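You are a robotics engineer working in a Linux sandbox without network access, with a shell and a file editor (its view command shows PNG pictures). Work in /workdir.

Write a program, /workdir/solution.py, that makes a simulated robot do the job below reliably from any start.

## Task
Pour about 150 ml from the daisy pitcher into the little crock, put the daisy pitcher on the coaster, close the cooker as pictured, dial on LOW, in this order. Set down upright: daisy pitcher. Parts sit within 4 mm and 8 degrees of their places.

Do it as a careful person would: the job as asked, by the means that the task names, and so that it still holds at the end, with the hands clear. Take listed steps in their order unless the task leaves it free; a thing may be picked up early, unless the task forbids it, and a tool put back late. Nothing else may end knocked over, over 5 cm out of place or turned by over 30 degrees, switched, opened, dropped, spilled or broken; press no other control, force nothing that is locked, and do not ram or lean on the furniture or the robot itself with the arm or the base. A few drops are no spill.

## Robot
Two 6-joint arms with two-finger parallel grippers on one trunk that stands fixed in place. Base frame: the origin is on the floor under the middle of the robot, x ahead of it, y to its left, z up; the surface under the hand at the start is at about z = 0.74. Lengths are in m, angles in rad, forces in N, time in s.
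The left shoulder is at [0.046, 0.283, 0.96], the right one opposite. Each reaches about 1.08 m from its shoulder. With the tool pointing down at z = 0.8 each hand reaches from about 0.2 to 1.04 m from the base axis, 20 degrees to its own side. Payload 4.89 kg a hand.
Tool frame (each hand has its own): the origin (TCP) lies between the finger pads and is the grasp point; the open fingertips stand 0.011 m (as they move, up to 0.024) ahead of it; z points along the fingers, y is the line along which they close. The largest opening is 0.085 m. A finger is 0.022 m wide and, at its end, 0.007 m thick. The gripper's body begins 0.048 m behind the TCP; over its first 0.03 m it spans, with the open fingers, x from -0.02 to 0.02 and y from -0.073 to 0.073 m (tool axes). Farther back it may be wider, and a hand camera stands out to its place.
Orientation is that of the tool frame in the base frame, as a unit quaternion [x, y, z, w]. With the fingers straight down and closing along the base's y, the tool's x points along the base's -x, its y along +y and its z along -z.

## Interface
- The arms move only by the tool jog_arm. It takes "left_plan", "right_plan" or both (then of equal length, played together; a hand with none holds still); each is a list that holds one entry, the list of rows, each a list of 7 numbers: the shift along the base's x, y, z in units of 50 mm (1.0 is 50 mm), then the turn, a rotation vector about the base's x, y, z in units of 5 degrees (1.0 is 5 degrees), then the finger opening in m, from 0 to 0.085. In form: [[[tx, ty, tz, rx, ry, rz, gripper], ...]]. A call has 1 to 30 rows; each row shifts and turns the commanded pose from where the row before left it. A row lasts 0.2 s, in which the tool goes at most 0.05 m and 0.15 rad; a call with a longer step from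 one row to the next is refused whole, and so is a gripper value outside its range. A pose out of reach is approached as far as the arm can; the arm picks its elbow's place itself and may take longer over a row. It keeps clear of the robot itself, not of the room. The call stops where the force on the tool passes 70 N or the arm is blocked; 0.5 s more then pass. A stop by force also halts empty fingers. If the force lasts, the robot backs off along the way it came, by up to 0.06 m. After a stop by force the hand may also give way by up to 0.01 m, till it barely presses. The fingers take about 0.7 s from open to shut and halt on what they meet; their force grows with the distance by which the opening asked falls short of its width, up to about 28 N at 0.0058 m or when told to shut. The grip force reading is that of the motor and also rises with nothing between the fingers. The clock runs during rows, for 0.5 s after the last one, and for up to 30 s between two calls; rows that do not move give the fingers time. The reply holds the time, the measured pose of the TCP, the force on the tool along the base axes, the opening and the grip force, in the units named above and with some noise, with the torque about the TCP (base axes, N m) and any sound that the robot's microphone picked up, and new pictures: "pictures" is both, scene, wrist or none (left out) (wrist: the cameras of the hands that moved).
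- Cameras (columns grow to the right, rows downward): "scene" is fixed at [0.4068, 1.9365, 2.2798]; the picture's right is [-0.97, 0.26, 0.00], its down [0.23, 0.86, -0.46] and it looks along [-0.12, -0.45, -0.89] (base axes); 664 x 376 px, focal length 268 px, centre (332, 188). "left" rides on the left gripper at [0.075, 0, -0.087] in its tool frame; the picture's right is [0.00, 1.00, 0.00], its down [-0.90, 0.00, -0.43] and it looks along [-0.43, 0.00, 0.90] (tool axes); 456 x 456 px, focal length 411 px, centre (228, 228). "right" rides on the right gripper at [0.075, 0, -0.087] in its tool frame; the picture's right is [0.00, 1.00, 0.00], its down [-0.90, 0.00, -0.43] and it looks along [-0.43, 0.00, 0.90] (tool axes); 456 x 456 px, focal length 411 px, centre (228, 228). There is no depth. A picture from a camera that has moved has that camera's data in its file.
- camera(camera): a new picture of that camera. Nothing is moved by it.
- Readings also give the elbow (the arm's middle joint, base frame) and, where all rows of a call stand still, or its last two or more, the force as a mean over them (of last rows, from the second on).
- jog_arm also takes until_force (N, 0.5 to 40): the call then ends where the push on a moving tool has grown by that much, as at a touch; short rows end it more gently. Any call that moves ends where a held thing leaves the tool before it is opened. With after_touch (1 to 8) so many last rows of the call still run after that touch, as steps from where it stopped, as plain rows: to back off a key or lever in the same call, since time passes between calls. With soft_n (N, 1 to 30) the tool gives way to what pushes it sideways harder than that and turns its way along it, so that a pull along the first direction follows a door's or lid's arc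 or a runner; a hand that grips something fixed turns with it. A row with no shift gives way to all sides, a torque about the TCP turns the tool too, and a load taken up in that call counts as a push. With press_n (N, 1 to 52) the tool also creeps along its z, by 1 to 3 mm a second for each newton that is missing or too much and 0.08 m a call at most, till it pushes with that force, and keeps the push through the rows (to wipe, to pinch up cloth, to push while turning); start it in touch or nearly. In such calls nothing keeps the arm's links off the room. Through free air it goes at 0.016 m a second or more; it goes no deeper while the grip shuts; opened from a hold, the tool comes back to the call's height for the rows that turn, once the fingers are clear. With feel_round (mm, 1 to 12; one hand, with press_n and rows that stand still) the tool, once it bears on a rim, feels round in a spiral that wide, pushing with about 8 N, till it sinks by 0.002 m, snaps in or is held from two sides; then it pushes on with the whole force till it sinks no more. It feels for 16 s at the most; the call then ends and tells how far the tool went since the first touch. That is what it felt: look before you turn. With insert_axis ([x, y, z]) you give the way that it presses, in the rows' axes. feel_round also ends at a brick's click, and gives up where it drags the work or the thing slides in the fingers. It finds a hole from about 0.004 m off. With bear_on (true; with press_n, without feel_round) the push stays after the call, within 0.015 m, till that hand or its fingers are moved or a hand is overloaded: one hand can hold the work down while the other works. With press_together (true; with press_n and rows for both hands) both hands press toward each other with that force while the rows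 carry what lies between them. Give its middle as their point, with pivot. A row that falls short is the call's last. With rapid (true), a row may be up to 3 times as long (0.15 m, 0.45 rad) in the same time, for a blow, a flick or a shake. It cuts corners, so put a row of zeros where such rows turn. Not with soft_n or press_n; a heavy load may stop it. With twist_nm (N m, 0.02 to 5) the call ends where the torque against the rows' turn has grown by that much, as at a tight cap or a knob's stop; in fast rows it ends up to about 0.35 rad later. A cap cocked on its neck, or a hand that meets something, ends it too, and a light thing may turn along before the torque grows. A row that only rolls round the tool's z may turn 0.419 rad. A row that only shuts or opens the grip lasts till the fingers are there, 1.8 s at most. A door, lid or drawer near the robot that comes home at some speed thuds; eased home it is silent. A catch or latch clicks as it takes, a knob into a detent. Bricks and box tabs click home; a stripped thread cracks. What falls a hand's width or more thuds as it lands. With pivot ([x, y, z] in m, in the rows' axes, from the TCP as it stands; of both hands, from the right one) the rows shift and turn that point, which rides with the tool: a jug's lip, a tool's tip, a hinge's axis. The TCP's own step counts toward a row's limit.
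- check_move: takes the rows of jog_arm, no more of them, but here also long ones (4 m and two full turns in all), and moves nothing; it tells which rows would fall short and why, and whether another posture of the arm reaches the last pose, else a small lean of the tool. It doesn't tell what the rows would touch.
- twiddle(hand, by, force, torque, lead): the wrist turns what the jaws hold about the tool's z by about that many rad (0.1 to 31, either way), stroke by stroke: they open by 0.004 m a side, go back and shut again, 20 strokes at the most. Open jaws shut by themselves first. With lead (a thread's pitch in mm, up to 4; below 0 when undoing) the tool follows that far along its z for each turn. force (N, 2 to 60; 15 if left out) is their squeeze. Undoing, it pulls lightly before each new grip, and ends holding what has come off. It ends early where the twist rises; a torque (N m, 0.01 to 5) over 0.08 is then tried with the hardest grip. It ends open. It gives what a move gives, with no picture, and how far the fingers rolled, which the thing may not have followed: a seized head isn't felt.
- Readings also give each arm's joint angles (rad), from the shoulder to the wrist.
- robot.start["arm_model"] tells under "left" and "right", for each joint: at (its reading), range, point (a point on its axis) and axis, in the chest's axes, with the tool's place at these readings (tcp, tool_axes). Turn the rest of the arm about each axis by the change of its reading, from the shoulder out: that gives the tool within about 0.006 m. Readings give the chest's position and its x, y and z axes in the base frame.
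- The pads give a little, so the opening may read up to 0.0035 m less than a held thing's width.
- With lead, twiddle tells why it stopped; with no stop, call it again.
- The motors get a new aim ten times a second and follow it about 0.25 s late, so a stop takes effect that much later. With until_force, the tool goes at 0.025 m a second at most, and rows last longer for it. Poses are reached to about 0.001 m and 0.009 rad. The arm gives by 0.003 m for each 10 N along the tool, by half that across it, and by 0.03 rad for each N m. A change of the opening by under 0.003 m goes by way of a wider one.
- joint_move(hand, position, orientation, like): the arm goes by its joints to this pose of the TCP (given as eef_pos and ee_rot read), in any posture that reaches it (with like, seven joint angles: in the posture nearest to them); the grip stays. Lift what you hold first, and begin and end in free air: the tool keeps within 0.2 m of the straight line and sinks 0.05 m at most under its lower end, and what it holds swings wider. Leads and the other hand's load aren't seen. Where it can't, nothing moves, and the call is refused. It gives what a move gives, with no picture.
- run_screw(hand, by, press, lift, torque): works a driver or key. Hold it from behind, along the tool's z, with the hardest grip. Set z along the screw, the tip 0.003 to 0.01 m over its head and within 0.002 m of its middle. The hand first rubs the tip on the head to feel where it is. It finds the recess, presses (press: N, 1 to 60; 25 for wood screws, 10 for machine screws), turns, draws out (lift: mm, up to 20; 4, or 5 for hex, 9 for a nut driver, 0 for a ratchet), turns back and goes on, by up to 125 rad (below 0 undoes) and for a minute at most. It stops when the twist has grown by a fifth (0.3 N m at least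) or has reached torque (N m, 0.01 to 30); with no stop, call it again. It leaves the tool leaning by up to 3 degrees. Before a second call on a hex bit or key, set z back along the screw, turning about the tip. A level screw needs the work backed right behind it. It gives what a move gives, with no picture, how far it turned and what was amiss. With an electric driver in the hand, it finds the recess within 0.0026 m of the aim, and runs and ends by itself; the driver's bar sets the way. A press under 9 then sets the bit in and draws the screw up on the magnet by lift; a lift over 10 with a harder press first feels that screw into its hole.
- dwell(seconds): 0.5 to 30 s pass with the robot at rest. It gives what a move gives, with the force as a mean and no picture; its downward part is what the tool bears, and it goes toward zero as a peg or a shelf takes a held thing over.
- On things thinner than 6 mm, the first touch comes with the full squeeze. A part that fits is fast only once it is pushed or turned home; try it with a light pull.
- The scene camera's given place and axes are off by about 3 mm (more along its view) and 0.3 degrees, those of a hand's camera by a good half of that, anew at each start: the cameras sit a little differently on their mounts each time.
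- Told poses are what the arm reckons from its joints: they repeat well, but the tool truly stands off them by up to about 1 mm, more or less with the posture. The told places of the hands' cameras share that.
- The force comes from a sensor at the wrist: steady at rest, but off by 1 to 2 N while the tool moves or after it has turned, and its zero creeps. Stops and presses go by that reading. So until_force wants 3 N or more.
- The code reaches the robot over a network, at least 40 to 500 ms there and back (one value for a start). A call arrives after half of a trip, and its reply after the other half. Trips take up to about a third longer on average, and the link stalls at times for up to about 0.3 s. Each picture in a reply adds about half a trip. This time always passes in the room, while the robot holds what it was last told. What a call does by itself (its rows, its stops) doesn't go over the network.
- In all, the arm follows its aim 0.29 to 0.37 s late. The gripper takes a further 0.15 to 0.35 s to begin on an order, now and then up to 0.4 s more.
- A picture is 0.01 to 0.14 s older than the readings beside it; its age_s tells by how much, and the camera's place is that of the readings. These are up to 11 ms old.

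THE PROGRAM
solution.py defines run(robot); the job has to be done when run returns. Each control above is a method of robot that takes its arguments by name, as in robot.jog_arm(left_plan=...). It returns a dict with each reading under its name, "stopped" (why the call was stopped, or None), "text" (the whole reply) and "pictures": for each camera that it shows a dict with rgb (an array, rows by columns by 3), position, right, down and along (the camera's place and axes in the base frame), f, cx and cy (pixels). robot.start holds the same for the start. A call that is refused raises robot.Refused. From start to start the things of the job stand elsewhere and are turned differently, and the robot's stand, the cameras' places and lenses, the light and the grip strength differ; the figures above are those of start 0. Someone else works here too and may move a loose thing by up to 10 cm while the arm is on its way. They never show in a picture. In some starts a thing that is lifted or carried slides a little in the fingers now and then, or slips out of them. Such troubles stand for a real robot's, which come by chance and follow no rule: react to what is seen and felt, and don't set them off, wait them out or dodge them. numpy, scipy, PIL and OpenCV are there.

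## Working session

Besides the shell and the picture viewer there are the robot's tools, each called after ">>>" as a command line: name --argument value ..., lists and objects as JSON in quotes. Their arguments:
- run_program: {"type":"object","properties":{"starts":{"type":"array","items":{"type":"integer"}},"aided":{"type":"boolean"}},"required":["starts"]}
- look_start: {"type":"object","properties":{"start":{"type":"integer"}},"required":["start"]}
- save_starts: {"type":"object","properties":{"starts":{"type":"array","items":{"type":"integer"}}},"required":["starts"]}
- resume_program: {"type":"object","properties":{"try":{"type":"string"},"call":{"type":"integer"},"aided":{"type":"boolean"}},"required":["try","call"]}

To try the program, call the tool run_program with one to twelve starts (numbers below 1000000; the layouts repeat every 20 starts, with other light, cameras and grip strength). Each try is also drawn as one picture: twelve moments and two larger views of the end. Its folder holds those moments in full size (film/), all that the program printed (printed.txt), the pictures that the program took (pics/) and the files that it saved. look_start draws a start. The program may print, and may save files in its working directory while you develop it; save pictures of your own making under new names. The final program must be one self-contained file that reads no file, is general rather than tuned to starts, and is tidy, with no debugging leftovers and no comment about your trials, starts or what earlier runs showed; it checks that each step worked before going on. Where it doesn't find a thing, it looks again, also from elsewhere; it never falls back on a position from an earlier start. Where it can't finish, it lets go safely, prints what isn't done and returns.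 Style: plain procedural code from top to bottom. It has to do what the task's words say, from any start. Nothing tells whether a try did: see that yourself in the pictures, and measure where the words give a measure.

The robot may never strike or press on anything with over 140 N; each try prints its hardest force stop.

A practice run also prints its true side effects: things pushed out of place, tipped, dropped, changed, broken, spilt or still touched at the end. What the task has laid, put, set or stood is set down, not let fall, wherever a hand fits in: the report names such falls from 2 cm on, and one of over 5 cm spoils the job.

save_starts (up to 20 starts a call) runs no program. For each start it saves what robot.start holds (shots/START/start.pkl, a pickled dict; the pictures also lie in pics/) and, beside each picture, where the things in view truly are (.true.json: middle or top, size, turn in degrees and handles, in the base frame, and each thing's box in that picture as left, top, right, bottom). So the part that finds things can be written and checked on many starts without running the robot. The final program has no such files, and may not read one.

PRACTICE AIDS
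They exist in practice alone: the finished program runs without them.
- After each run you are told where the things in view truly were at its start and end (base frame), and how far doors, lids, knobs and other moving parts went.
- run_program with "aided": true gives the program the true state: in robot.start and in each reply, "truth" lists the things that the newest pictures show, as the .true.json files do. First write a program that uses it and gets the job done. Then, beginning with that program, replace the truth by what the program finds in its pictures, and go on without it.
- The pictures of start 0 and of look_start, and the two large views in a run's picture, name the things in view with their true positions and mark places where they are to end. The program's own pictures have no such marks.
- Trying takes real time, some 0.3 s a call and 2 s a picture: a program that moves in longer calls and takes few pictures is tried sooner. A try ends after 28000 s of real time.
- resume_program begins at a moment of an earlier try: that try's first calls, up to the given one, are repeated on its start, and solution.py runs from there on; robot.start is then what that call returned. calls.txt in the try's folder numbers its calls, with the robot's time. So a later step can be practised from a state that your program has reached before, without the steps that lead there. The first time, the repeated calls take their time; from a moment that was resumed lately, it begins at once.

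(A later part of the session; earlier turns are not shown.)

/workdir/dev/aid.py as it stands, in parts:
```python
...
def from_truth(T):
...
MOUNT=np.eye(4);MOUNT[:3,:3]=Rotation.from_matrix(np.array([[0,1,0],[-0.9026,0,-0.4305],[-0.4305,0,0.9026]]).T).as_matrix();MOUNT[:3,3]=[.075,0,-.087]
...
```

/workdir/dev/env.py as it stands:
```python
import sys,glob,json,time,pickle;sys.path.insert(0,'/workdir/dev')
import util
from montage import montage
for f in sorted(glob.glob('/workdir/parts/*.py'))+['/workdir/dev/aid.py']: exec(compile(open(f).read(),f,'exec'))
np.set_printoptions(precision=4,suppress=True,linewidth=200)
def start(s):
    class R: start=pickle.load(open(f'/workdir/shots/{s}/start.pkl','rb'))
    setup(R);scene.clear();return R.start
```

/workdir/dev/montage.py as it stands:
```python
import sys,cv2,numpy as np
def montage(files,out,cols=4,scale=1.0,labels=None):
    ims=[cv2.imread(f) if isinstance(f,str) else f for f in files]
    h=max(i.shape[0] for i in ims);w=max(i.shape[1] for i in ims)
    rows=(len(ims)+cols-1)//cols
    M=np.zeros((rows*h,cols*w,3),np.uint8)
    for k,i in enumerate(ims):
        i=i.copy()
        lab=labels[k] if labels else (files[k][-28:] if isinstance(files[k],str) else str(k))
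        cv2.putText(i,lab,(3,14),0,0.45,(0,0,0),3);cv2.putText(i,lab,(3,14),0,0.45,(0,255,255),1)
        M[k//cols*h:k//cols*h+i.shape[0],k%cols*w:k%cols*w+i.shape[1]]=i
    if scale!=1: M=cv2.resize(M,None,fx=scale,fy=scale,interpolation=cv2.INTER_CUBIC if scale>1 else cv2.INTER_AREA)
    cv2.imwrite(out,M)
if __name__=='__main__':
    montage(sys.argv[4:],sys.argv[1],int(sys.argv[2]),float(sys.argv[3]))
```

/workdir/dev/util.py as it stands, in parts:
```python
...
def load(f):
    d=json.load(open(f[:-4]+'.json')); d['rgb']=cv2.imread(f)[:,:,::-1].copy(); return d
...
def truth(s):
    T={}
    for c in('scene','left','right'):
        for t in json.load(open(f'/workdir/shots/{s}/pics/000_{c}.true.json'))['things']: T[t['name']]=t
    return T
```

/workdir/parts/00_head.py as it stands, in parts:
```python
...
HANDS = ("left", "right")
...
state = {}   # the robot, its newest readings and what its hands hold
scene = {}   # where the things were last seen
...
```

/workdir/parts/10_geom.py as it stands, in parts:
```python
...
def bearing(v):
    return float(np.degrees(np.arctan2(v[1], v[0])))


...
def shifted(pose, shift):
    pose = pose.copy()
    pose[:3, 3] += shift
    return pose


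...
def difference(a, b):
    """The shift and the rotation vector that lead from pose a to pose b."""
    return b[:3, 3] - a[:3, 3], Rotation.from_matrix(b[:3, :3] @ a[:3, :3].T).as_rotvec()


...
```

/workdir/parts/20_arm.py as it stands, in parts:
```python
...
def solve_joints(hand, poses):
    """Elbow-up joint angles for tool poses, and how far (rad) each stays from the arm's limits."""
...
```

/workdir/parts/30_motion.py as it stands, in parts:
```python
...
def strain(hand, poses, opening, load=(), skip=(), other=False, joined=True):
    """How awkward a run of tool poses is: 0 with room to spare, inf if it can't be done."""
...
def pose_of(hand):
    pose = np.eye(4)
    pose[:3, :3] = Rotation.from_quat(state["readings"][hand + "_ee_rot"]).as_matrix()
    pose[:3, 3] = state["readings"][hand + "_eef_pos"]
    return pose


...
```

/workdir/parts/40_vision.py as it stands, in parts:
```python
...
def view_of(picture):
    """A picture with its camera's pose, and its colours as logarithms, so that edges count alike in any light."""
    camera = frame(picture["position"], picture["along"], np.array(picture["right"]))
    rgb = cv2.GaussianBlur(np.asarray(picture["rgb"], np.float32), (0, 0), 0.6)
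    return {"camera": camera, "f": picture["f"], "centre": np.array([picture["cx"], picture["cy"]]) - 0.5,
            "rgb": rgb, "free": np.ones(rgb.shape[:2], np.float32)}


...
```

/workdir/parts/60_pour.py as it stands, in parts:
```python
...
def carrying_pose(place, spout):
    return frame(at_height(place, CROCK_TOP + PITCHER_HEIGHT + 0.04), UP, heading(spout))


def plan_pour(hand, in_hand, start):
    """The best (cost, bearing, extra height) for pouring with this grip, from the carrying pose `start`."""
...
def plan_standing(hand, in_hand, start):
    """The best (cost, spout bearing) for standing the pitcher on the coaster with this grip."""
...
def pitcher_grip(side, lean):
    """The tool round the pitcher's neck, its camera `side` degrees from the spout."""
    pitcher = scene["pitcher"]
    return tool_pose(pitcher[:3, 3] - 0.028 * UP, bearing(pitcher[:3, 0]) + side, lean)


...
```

```bash
cd /workdir && cat > /tmp/p.py <<'E'
exec(open('/workdir/dev/env.py').read())
for s in (10,15,0):
    start(s);from_truth(util.truth(s));P=scene['pitcher'];print(s,P[:3,3],bearing(P[:3,0]))
    lifted=carrying_pose(P[:3,3],bearing(P[:3,0]))
    for h in HANDS:
      for side in range(0,360,15):
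        o=''
        for lean in range(-80,81,10):
            g=pitcher_grip(side,lean);w=[shifted(g,-b*g[:3,2]) for b in (.09,.06,.03,0)]
            if solve_joints(h,w)[1].min()<0: o+='.';continue
            if not np.isfinite(strain(h,w,.08,skip=('pitcher',))): o+='x';continue
            ih=np.linalg.inv(g)@P
            if solve_joints(h,lifted@np.linalg.inv(ih))[1].min()<0: o+='l';continue
            c,t,_=plan_pour(h,ih,lifted)
            if not np.isfinite(c): o+='p';continue
            o+='#' if np.isfinite(plan_standing(h,ih,carrying_pose(scene['crock'],t))[0]) else 's'
        if set(o)-set('.x'):print(h,'%3d'%side,o)
E
python3 /tmp/p.py
```

```text
10 [0.9232 0.089  0.86  ] -144.0
left   0 xxxxxxpl.........
left  15 .xxxxxl..........
left  45 ............lx...
left  60 ..........lxxxx..
left 150 .........lpxxxx..
left 165 .........lpppxxxx
left 180 .........lppxxxxx
left 195 ..........llxxxx.
left 225 ...xl............
left 240 ..xxxxl..........
left 330 xxxxxxpl.........
left 345 xxxxxppl.........
right  30 xxxxxl...........
right 180 ...........pxx...
right 195 ...........lxxxx.
right 210 ...........lpxxxx
right 345 xxxxxp...........
15 [0.9963 0.0258 0.86  ] -129.0
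left 135 ............pxxx.
right   0 .xppl............
right  15 ..p..............
right 135 ............lx...
right 165 ............pxx..
right 180 ............lppx.
right 195 ..............p..
0 [ 0.8126 -0.0648  0.86  ] 155.0
left   0 xxxxpppp.........
left  15 xxxxpppp.........
left  30 xxxxpppp.........
left  45 xxxppppp.........
left  60 .xxpp##l.........
left 120 .........##pppxx.
left 135 .........#pppxxxx
left 150 .........#pppxxx.
left 165 .........#ppppx..
left 195 .........#pppxx..
left 210 .........#pppxxx.
left 225 .........#ppppxxx
left 240 .........lppppxx.
left 300 .xxxxppp.........
left 315 xxxxxxpp.........
left 330 xxxxxxpp.........
left 345 xxxxxppp.........
right   0 xxxxpppppp.......
right  15 xxpppppppp.......
right  30 xxpppppppl.......
right  45 .xpppppppl.......
right  60 .xppppppsl.......
right 120 .xxxxxspspp......
right 135 .xxxxssppppppxx..
right 150 ....xxsppppppxxx.
right 165 ......spppppppxx.
right 180 .......pppppppxxx
right 195 .......ppppppppx.
right 210 .......lspppp....
right 240 .......lsppppppp.
right 300 ......ppppsxxxxx.
right 315 ..xxxxppppssxxxx.
right 330 .xxxxxppppssx....
right 345 .xxxxppppps......
```

>>> run_program --starts '[20,21,22,26,32,37]' --aided true

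```text
start 20: the program ran to its end; ended at 64 s after 24 calls; force stops 0; side effects: none; picture: runs/012_start20/film.png
truly, at the start (base frame, m): daisy pitcher middle [0.828, -0.072, 0.8], turned 155.0 degrees; little crock middle [0.718, 0.102, 0.811], turned -135.0 degrees; coaster top [0.799, 0.339, 0.746], turned 45.0 degrees; little slow cooker middle [0.698, 0.123, 0.788], turned -135.0 degrees; lid seal middle [0.561, -0.053, 0.764], turned -138.0 degrees; little cooker lid middle [0.437, 0.055, 0.775], turned -134.0 degrees; dial thermometer middle [0.694, -0.08, 0.755], turned 52.0 degrees; right lid clip middle [0.64, 0.024, 0.833], turned to 70.0 degrees (shut 0.0, open 70.0); little cooker dial middle [0.646, 0.175, 0.777], turned to 0.0 degrees (shut 0.0, open 180.0); drying board middle [0.537, -0.027, 0.767], turned -138.0 degrees; left lid clip middle [0.796, 0.18, 0.833], turned to 70.0 degrees (shut 0.0, open 70.0)
truly, at the end (base frame, m): daisy pitcher middle [0.828, -0.072, 0.8], turned 155.0 degrees; little crock middle [0.718, 0.102, 0.811], turned -135.0 degrees; little slow cooker middle [0.698, 0.123, 0.788], turned -135.0 degrees; lid seal middle [0.561, -0.053, 0.764], turned -138.0 degrees; little cooker lid middle [0.437, 0.055, 0.775], turned -134.0 degrees; dial thermometer middle [0.694, -0.08, 0.755], turned 52.0 degrees; right lid clip middle [0.64, 0.024, 0.833], turned to 70.0 degrees (shut 0.0, open 70.0); drying board middle [0.537, -0.027, 0.767], turned -138.0 degrees; slow cooker leaflet middle [0.943, -0.236, 0.873], turned -139.0 degrees; little slow cooker cord middle [1.089, -0.011, 0.757]
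truly, parts that move: right lid clip turns from 0 (shut) to 70 (open) degrees: 70 at the start, 70 to 70 on the way, 70 at the end; little cooker dial turns from 0 (shut) to 180 (open) degrees: 0 at the start, 0 to 0 on the way, 0 at the end; left lid clip turns from 0 (shut) to 70 (open) degrees: 70 at the start, 70 to 70 on the way, 70 at the end
the thermometer can't be reached

start 21: the program ran to its end; ended at 65 s after 25 calls; force stops 0; side effects: none; picture: runs/012_start21/film.png
truly, at the start (base frame, m): daisy pitcher middle [0.836, -0.079, 0.8], turned -128.0 degrees; little crock middle [0.647, -0.11, 0.811], turned -135.0 degrees; coaster top [0.728, 0.127, 0.746], turned 45.0 degrees; little slow cooker middle [0.627, -0.09, 0.788], turned -135.0 degrees; lid seal middle [0.462, -0.316, 0.764], turned -135.0 degrees; little cooker lid middle [0.352, -0.18, 0.775], turned -145.0 degrees; dial thermometer middle [0.554, -0.424, 0.755], turned -123.0 degrees; little cooker dial middle [0.575, -0.038, 0.777], turned to 0.0 degrees (shut 0.0, open 180.0); right lid clip middle [0.569, -0.188, 0.833], turned to 70.0 degrees (shut 0.0, open 70.0); left lid clip middle [0.725, -0.032, 0.833], turned to 70.0 degrees (shut 0.0, open 70.0); drying board middle [0.438, -0.291, 0.767], turned -135.0 degrees
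truly, at the end (base frame, m): daisy pitcher middle [0.836, -0.079, 0.8], turned -128.0 degrees; little crock middle [0.647, -0.11, 0.811], turned -135.0 degrees; coaster top [0.728, 0.127, 0.746], turned 45.0 degrees; little slow cooker middle [0.627, -0.09, 0.788], turned -135.0 degrees; lid seal middle [0.462, -0.316, 0.764], turned -135.0 degrees; little cooker lid middle [0.352, -0.18, 0.775], turned -145.0 degrees; dial thermometer middle [0.554, -0.424, 0.755], turned -123.0 degrees; drying board middle [0.438, -0.291, 0.767], turned -135.0 degrees; right lid clip middle [0.569, -0.188, 0.833], turned to 70.0 degrees (shut 0.0, open 70.0); slow cooker leaflet middle [0.824, -0.465, 0.873], turned -150.0 degrees; left lid clip middle [0.725, -0.032, 0.833], turned to 70.0 degrees (shut 0.0, open 70.0)
truly, parts that move: little cooker dial turns from 0 (shut) to 180 (open) degrees: 0 at the start, 0 to 0 on the way, 0 at the end; right lid clip turns from 0 (shut) to 70 (open) degrees: 70 at the start, 70 to 70 on the way, 70 at the end; left lid clip turns from 0 (shut) to 70 (open) degrees: 70 at the start, 70 to 70 on the way, 70 at the end

start 22: the program ran to its end; ended at 63 s after 24 calls; force stops 0; side effects: none; picture: runs/012_start22/film.png
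truly, at the start (base frame, m): daisy pitcher middle [0.609, 0.324, 0.8], turned 95.0 degrees; little crock middle [0.485, 0.38, 0.811], turned -90.0 degrees; coaster top [0.439, 0.637, 0.746], turned 44.0 degrees; little slow cooker middle [0.456, 0.38, 0.788], turned -90.0 degrees; lid seal middle [0.5, 0.129, 0.764], turned -100.0 degrees; little cooker lid middle [0.323, 0.129, 0.775], turned -95.0 degrees; dial thermometer middle [0.66, 0.183, 0.751], turned -147.0 degrees; left lid clip middle [0.485, 0.491, 0.833], turned to 70.0 degrees (shut 0.0, open 70.0); right lid clip middle [0.485, 0.27, 0.833], turned to 70.0 degrees (shut 0.0, open 70.0); coaster middle [0.439, 0.637, 0.743], turned -136.0 degrees; drying board middle [0.465, 0.135, 0.767], turned -100.0 degrees; napkin middle [0.644, 0.721, 0.761], its own corners [[0.671, 0.797, 0.741], [0.722, 0.717, 0.741], [0.628, 0.61, 0.741], [0.56, 0.673, 0.741]], 27% lying open
truly, at the end (base frame, m): daisy pitcher middle [0.609, 0.324, 0.8], turned 95.0 degrees; little crock middle [0.485, 0.38, 0.811], turned -90.0 degrees; coaster top [0.439, 0.637, 0.746], turned 44.0 degrees; little slow cooker middle [0.456, 0.38, 0.788], turned -90.0 degrees; lid seal middle [0.5, 0.129, 0.764], turned -100.0 degrees; dial thermometer middle [0.66, 0.183, 0.751], turned -147.0 degrees; slow cooker leaflet middle [0.835, 0.269, 0.873], turned -87.0 degrees; right lid clip middle [0.485, 0.27, 0.833], turned to 70.0 degrees (shut 0.0, open 70.0); drying board middle [0.465, 0.135, 0.767], turned -100.0 degrees; left lid clip middle [0.485, 0.491, 0.833], turned to 70.0 degrees (shut 0.0, open 70.0)
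truly, parts that move: left lid clip turns from 0 (shut) to 70 (open) degrees: 70 at the start, 70 to 70 on the way, 70 at the end; right lid clip turns from 0 (shut) to 70 (open) degrees: 70 at the start, 70 to 70 on the way, 70 at the end; second light switch rocker turns from -7 (shut) to 7 (open) degrees: 7 at the start, 7 to 7 on the way, 7 at the end; light switch rocker turns from -7 (shut) to 7 (open) degrees: 7 at the start, 7 to 7 on the way, 7 at the end; little cooker dial turns from 0 (shut) to 180 (open) degrees: 0 at the start, 0 to 0 on the way, 0 at the end
the thermometer can't be reached

start 26: the program ran to its end; ended at 67 s after 25 calls; force stops 0; side effects: none; picture: runs/012_start26/film.png
truly, at the start (base frame, m): daisy pitcher middle [0.895, 0.171, 0.8], turned 154.0 degrees; little crock middle [0.753, 0.067, 0.811], turned -135.0 degrees; coaster top [0.834, 0.304, 0.746], turned 45.0 degrees; little slow cooker middle [0.733, 0.087, 0.788], turned -135.0 degrees; lid seal middle [0.615, -0.108, 0.764], turned -138.0 degrees; little cooker lid middle [0.471, 0.006, 0.775], turned 135.0 degrees; dial thermometer middle [0.658, -0.208, 0.76], turned 148.0 degrees; right lid clip middle [0.675, -0.011, 0.833], turned to 70.0 degrees (shut 0.0, open 70.0); drying board middle [0.592, -0.082, 0.767], turned -138.0 degrees; little cooker dial middle [0.681, 0.139, 0.777], turned to 0.0 degrees (shut 0.0, open 180.0)
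truly, at the end (base frame, m): daisy pitcher middle [0.895, 0.171, 0.8], turned 154.0 degrees; little crock middle [0.753, 0.067, 0.811], turned -135.0 degrees; coaster top [0.834, 0.304, 0.746], turned 45.0 degrees; little slow cooker middle [0.733, 0.087, 0.788], turned -135.0 degrees; lid seal middle [0.615, -0.108, 0.764], turned -138.0 degrees; little cooker lid middle [0.471, 0.006, 0.775], turned 135.0 degrees; dial thermometer middle [0.658, -0.208, 0.76], turned 148.0 degrees; drying board middle [0.592, -0.082, 0.767], turned -138.0 degrees; slow cooker leaflet middle [0.964, -0.274, 0.873], turned -137.0 degrees; little cooker dial middle [0.681, 0.139, 0.777], turned to 0.0 degrees (shut 0.0, open 180.0); left lid clip middle [0.831, 0.145, 0.833], turned to 70.0 degrees (shut 0.0, open 70.0)
truly, parts that move: right lid clip turns from 0 (shut) to 70 (open) degrees: 70 at the start, 70 to 70 on the way, 70 at the end; little cooker dial turns from 0 (shut) to 180 (open) degrees: 0 at the start, 0 to 0 on the way, 0 at the end; left lid clip turns from 0 (shut) to 70 (open) degrees: 70 at the start, 70 to 70 on the way, 70 at the end
the thermometer can't be reached

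start 32: the program ran to its end; ended at 69 s after 25 calls; force stops 0; side effects: none; picture: runs/012_start32/film.png
truly, at the start (base frame, m): daisy pitcher middle [0.833, -0.148, 0.8], turned -9.0 degrees; little crock middle [0.788, 0.032, 0.811], turned -135.0 degrees; coaster top [0.945, 0.227, 0.746], turned 33.0 degrees; little slow cooker middle [0.768, 0.052, 0.788], turned -135.0 degrees; lid seal middle [0.601, -0.158, 0.764], turned -138.0 degrees; little cooker lid middle [0.46, -0.055, 0.775], turned -46.0 degrees; dial thermometer middle [0.759, -0.232, 0.75], turned 118.0 degrees; little cooker dial middle [0.716, 0.104, 0.777], turned to 0.0 degrees (shut 0.0, open 180.0); right lid clip middle [0.71, -0.046, 0.833], turned to 70.0 degrees (shut 0.0, open 70.0); left lid clip middle [0.866, 0.11, 0.833], turned to 70.0 degrees (shut 0.0, open 70.0)
truly, at the end (base frame, m): daisy pitcher middle [0.833, -0.148, 0.8], turned -9.0 degrees; little crock middle [0.788, 0.032, 0.811], turned -135.0 degrees; coaster top [0.945, 0.227, 0.746], turned 33.0 degrees; little slow cooker middle [0.768, 0.052, 0.788], turned -135.0 degrees; lid seal middle [0.601, -0.158, 0.764], turned -138.0 degrees; little cooker lid middle [0.46, -0.055, 0.775], turned -46.0 degrees; dial thermometer middle [0.759, -0.232, 0.75], turned 118.0 degrees; drying board middle [0.577, -0.133, 0.767], turned -138.0 degrees; slow cooker leaflet middle [0.973, -0.301, 0.873], turned -128.0 degrees
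truly, parts that move: little cooker dial turns from 0 (shut) to 180 (open) degrees: 0 at the start, 0 to 0 on the way, 0 at the end; right lid clip turns from 0 (shut) to 70 (open) degrees: 70 at the start, 70 to 70 on the way, 70 at the end; left lid clip turns from 0 (shut) to 70 (open) degrees: 70 at the start, 70 to 70 on the way, 70 at the end
the thermometer can't be reached

start 37: the program ran to its end; ended at 58 s after 25 calls; force stops 0; side effects: none; picture: runs/012_start37/film.png
truly, at the start (base frame, m): daisy pitcher middle [0.636, 0.191, 0.8], turned -111.0 degrees; little crock middle [0.535, 0.03, 0.811], turned -90.0 degrees; coaster top [0.425, 0.255, 0.746], turned 90.0 degrees; little slow cooker middle [0.507, 0.03, 0.788], turned -90.0 degrees; lid seal middle [0.523, -0.25, 0.764], turned -90.0 degrees; little cooker lid middle [0.34, -0.237, 0.775], turned 47.0 degrees; dial thermometer middle [0.558, -0.052, 0.75], turned 87.0 degrees; left lid clip middle [0.535, 0.14, 0.833], turned to 70.0 degrees (shut 0.0, open 70.0); right lid clip middle [0.535, -0.08, 0.833], turned to 70.0 degrees (shut 0.0, open 70.0); little cooker dial middle [0.433, 0.03, 0.777], turned to 0.0 degrees (shut 0.0, open 180.0); coaster middle [0.425, 0.255, 0.743], turned -90.0 degrees
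truly, at the end (base frame, m): little crock middle [0.535, 0.03, 0.811], turned -90.0 degrees; little slow cooker middle [0.507, 0.03, 0.788], turned -90.0 degrees; lid seal middle [0.523, -0.25, 0.764], turned -90.0 degrees; little cooker lid middle [0.34, -0.237, 0.775], turned 47.0 degrees; dial thermometer middle [0.558, -0.052, 0.75], turned 87.0 degrees; right lid clip middle [0.535, -0.08, 0.833], turned to 70.0 degrees (shut 0.0, open 70.0); little cooker dial middle [0.433, 0.03, 0.777], turned to 0.0 degrees (shut 0.0, open 180.0); drying board middle [0.488, -0.25, 0.767], turned -90.0 degrees; slow cooker leaflet middle [0.882, -0.08, 0.873], turned -89.0 degrees; napkin middle [0.695, 0.371, 0.761], its own corners [[0.722, 0.447, 0.741], [0.772, 0.366, 0.741], [0.679, 0.259, 0.741], [0.61, 0.323, 0.741]], 27% lying open
truly, parts that move: left lid clip turns from 0 (shut) to 70 (open) degrees: 70 at the start, 70 to 70 on the way, 70 at the end; right lid clip turns from 0 (shut) to 70 (open) degrees: 70 at the start, 70 to 70 on the way, 70 at the end; little cooker dial turns from 0 (shut) to 180 (open) degrees: 0 at the start, 0 to 0 on the way, 0 at the end
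```

```bash
cd /workdir; cat >> dev/env.py <<'E'
def data(pat='012'):
    for f in sorted(glob.glob(f'/workdir/runs/{pat}*/data.pkl')):
        yield f.split('/')[-2],pickle.load(open(f,'rb'))
def bgr(d,g=1): return (255*(d['pic']['rgb'][:,:,::-1]/255.)**g).astype(np.uint8)
E
cat > /tmp/p.py <<'E'
exec(open('/workdir/dev/env.py').read())
ims=[];lab=[]
for n,D in data():
    for d in D:
        if d['label'] in('pitcher','pitcher_off','thermometer','seal') or (d['label']=='crock' and d['hand']=='left'): ims.append(bgr(d));lab.append(n[-2:]+d['label'])
    for d in D[:6]:
        state['readings']=d['readings'];m=np.linalg.inv(pose_of(d['hand']))@view_of(d['pic'])['camera']
        if n[-2:] in('20','21'):print(d['hand'],m[:3,3],m[:3,2])
print(D[-1]['keys'])
montage(ims,'view/a.png',5,.72,lab)
E
python3 /tmp/p.py
```

```text
left [ 0.0757  0.0009 -0.0868] [-0.4319  0.001   0.9019]
right [ 0.0754  0.0005 -0.0877] [-0.4299  0.0001  0.9029]
right [ 0.0759  0.0006 -0.0869] [-0.432   0.0007  0.9019]
left [ 0.0742  0.0005 -0.0874] [-0.4301 -0.0011  0.9028]
left [ 0.0746  0.0005 -0.0875] [-0.4313  0.0012  0.9022]
left [ 0.0746  0.0011 -0.0873] [-0.4311 -0.0008  0.9023]
left [ 0.0756 -0.0007 -0.0872] [-0.4303 -0.0016  0.9027]
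right [ 0.0756 -0.0003 -0.0874] [-0.4322 -0.0011  0.9018]
right [ 0.075  -0.001  -0.0875] [-0.4313  0.0009  0.9022]
left [ 0.0758  0.0001 -0.0867] [-0.4294 -0.0024  0.9031]
left [ 0.0756  0.0001 -0.0869] [-0.4296 -0.002   0.903 ]
left [ 0.0757  0.     -0.0866] [-0.4309 -0.0003  0.9024]
['stopped', 'text', 'taken', 'truth', 'pictures']
```

View /workdir/view/a.png

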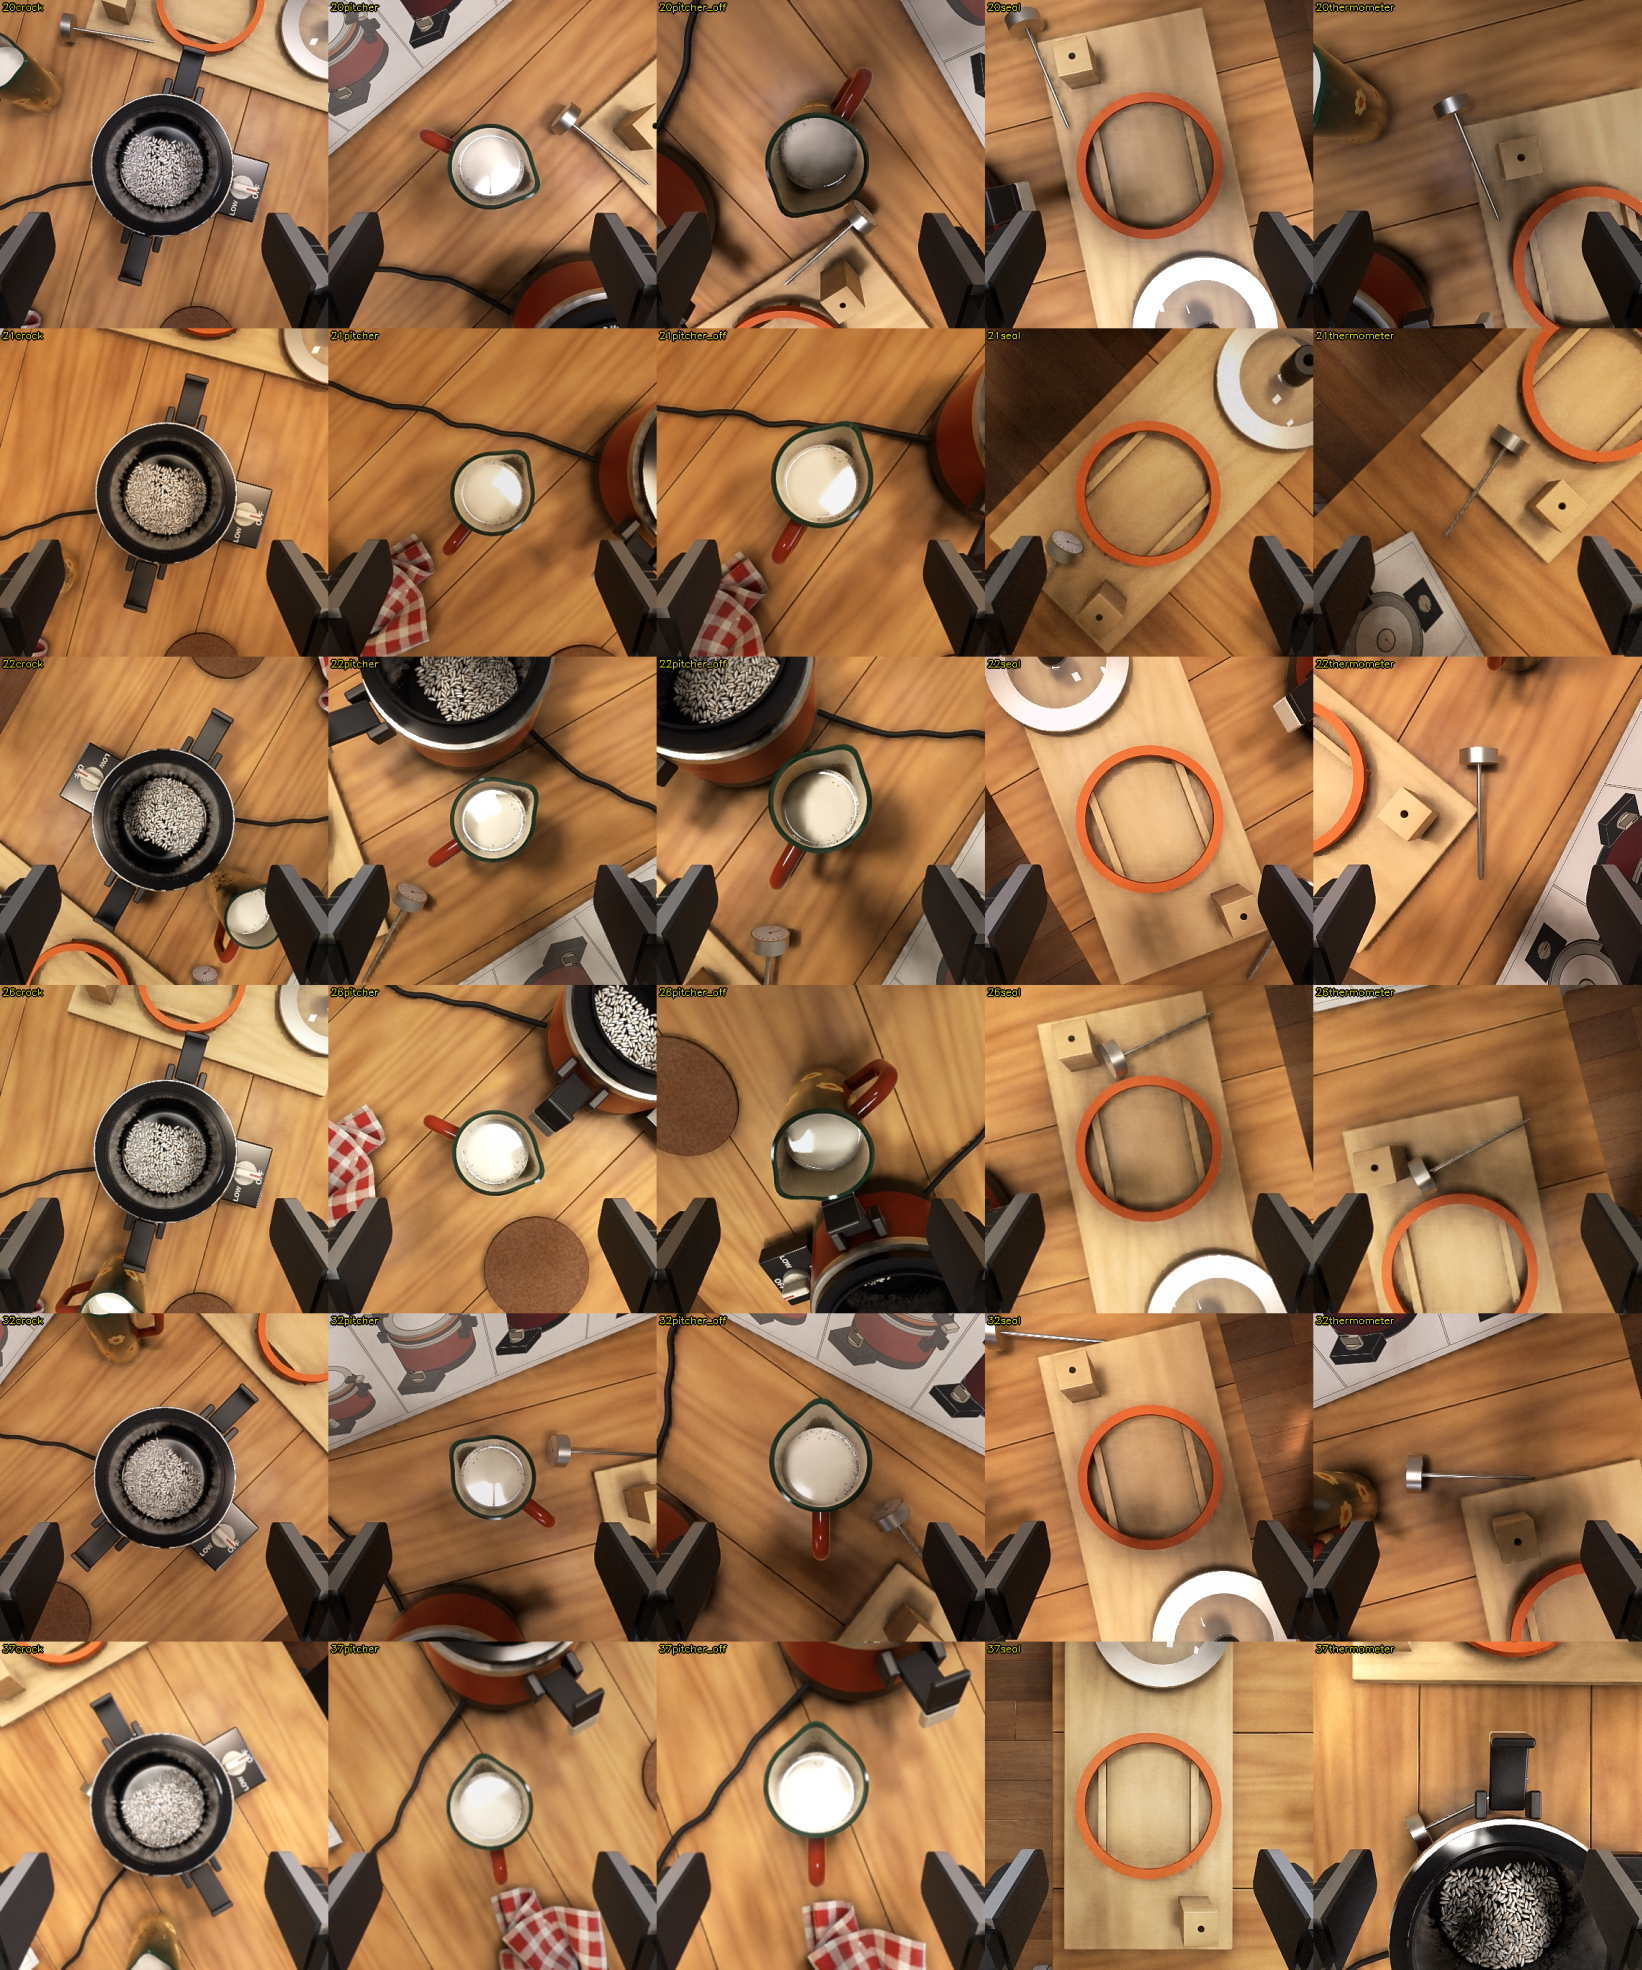

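```bash
cd /workdir
cat > /tmp/p.py <<'E'
exec(open('/workdir/dev/env.py').read())
ims=[];lab=[]
for n,D in data():
    for d in D:
        if d['label'] in('survey','lid'): ims.append(bgr(d));lab.append(n[-2:]+d['label'])
    if n[-2:] in('20',):
      for d in D:
        state['readings']=d['readings'];a,b=difference(pose_of(d['hand'])@MOUNT,view_of(d['pic'])['camera'])
        print(d['hand'][0],pose_of(d['hand'])[:3,3],np.round(a*1000,1),np.round(b*1000,1),d['readings']['chest position'],d['readings']['chest axes'][0],d['readings'][d['hand']+'_ee_rot'])
montage(ims,'view/a.png',6,.7,lab)
E
python3 /tmp/p.py
```

```text
l [0.5552 0.311  1.188 ] [-0.7  0.9 -0.1] [ 0.5 -1.6  1.3] [-0.0002, -0.0, 0.9599] [1.0, -0.0002, 0.0] [0.002, 1.0, 0.001, -0.001]
r [ 0.463  -0.1031  1.1789] [-0.4  0.5  0.7] [-0.1  0.7  0.4] [-0.0002, -0.0, 0.9599] [1.0, -0.0002, 0.0] [0.0, 1.0, 0.001, 0.001]
r [ 0.6952 -0.2766  1.1887] [0.1 1.1 0.3] [-1.1 -1.4 -0.9] [-0.0002, -0.0001, 0.9599] [1.0, 0.0, 0.0] [0.486, 0.845, 0.11, -0.194]
l [0.7499 0.1806 1.1885] [-0.5  0.9  0. ] [-0.4 -1.1  0.1] [-0.0002, -0.0, 0.9599] [1.0, 0.0, 0.0] [-0.689, 0.691, -0.156, -0.155]
l [0.7331 0.128  1.0313] [-0.1  0.7  0.2] [1.4 0.6 0.1] [-0.0002, -0.0, 0.9599] [1.0, 0.0, 0.0] [-0.49, 0.843, -0.11, -0.192]
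l [0.8142 0.3657 0.9353] [-0.7  1.   0.1] [ 0.2 -1.1  0.8] [-0.0002, -0.0, 0.9599] [1.0, 0.0001, 0.0] [-0.486, 0.846, -0.11, -0.19]
l [ 0.8128 -0.035   0.9494] [-0.6  0.6 -0.5] [-0.3  0.  -1.7] [-0.0002, -0.0, 0.9599] [1.0, -0.0001, 0.0] [-0.69, 0.69, -0.155, -0.156]
l [ 0.7964 -0.066   0.9206] [-0.4  1.   0.2] [ 0.4 -0.9  0.1] [-0.0002, -0.0, 0.9599] [1.0, 0.0, 0.0] [0.995, 0.045, 0.088, -0.004]
r [0.6915 0.1175 1.0315] [0.1 0.8 0.6] [ 0.2 -0.7  0.8] [-0.0002, 0.0001, 0.9599] [1.0, 0.0, 0.0] [0.942, -0.251, 0.216, 0.057]
r [ 0.5462 -0.0269  0.9371] [-0.2  0.9  0.5] [ 2.1 -0.1  0.7] [-0.0002, -0.0, 0.9599] [1.0, 0.0, 0.0] [0.844, -0.488, 0.192, 0.11]
r [0.4216 0.0813 0.9295] [0.  1.  0.5] [-0.3  0.4  0.5] [-0.0002, -0.0, 0.9599] [1.0, 0.0, -0.0001] [0.845, -0.487, 0.19, 0.112]
r [ 0.6756 -0.0523  0.914 ] [0.1 0.9 0.4] [ 1.1 -0.5 -1.2] [-0.0002, -0.0, 0.9599] [1.0, 0.0, 0.0] [0.845, -0.488, 0.191, 0.109]
```

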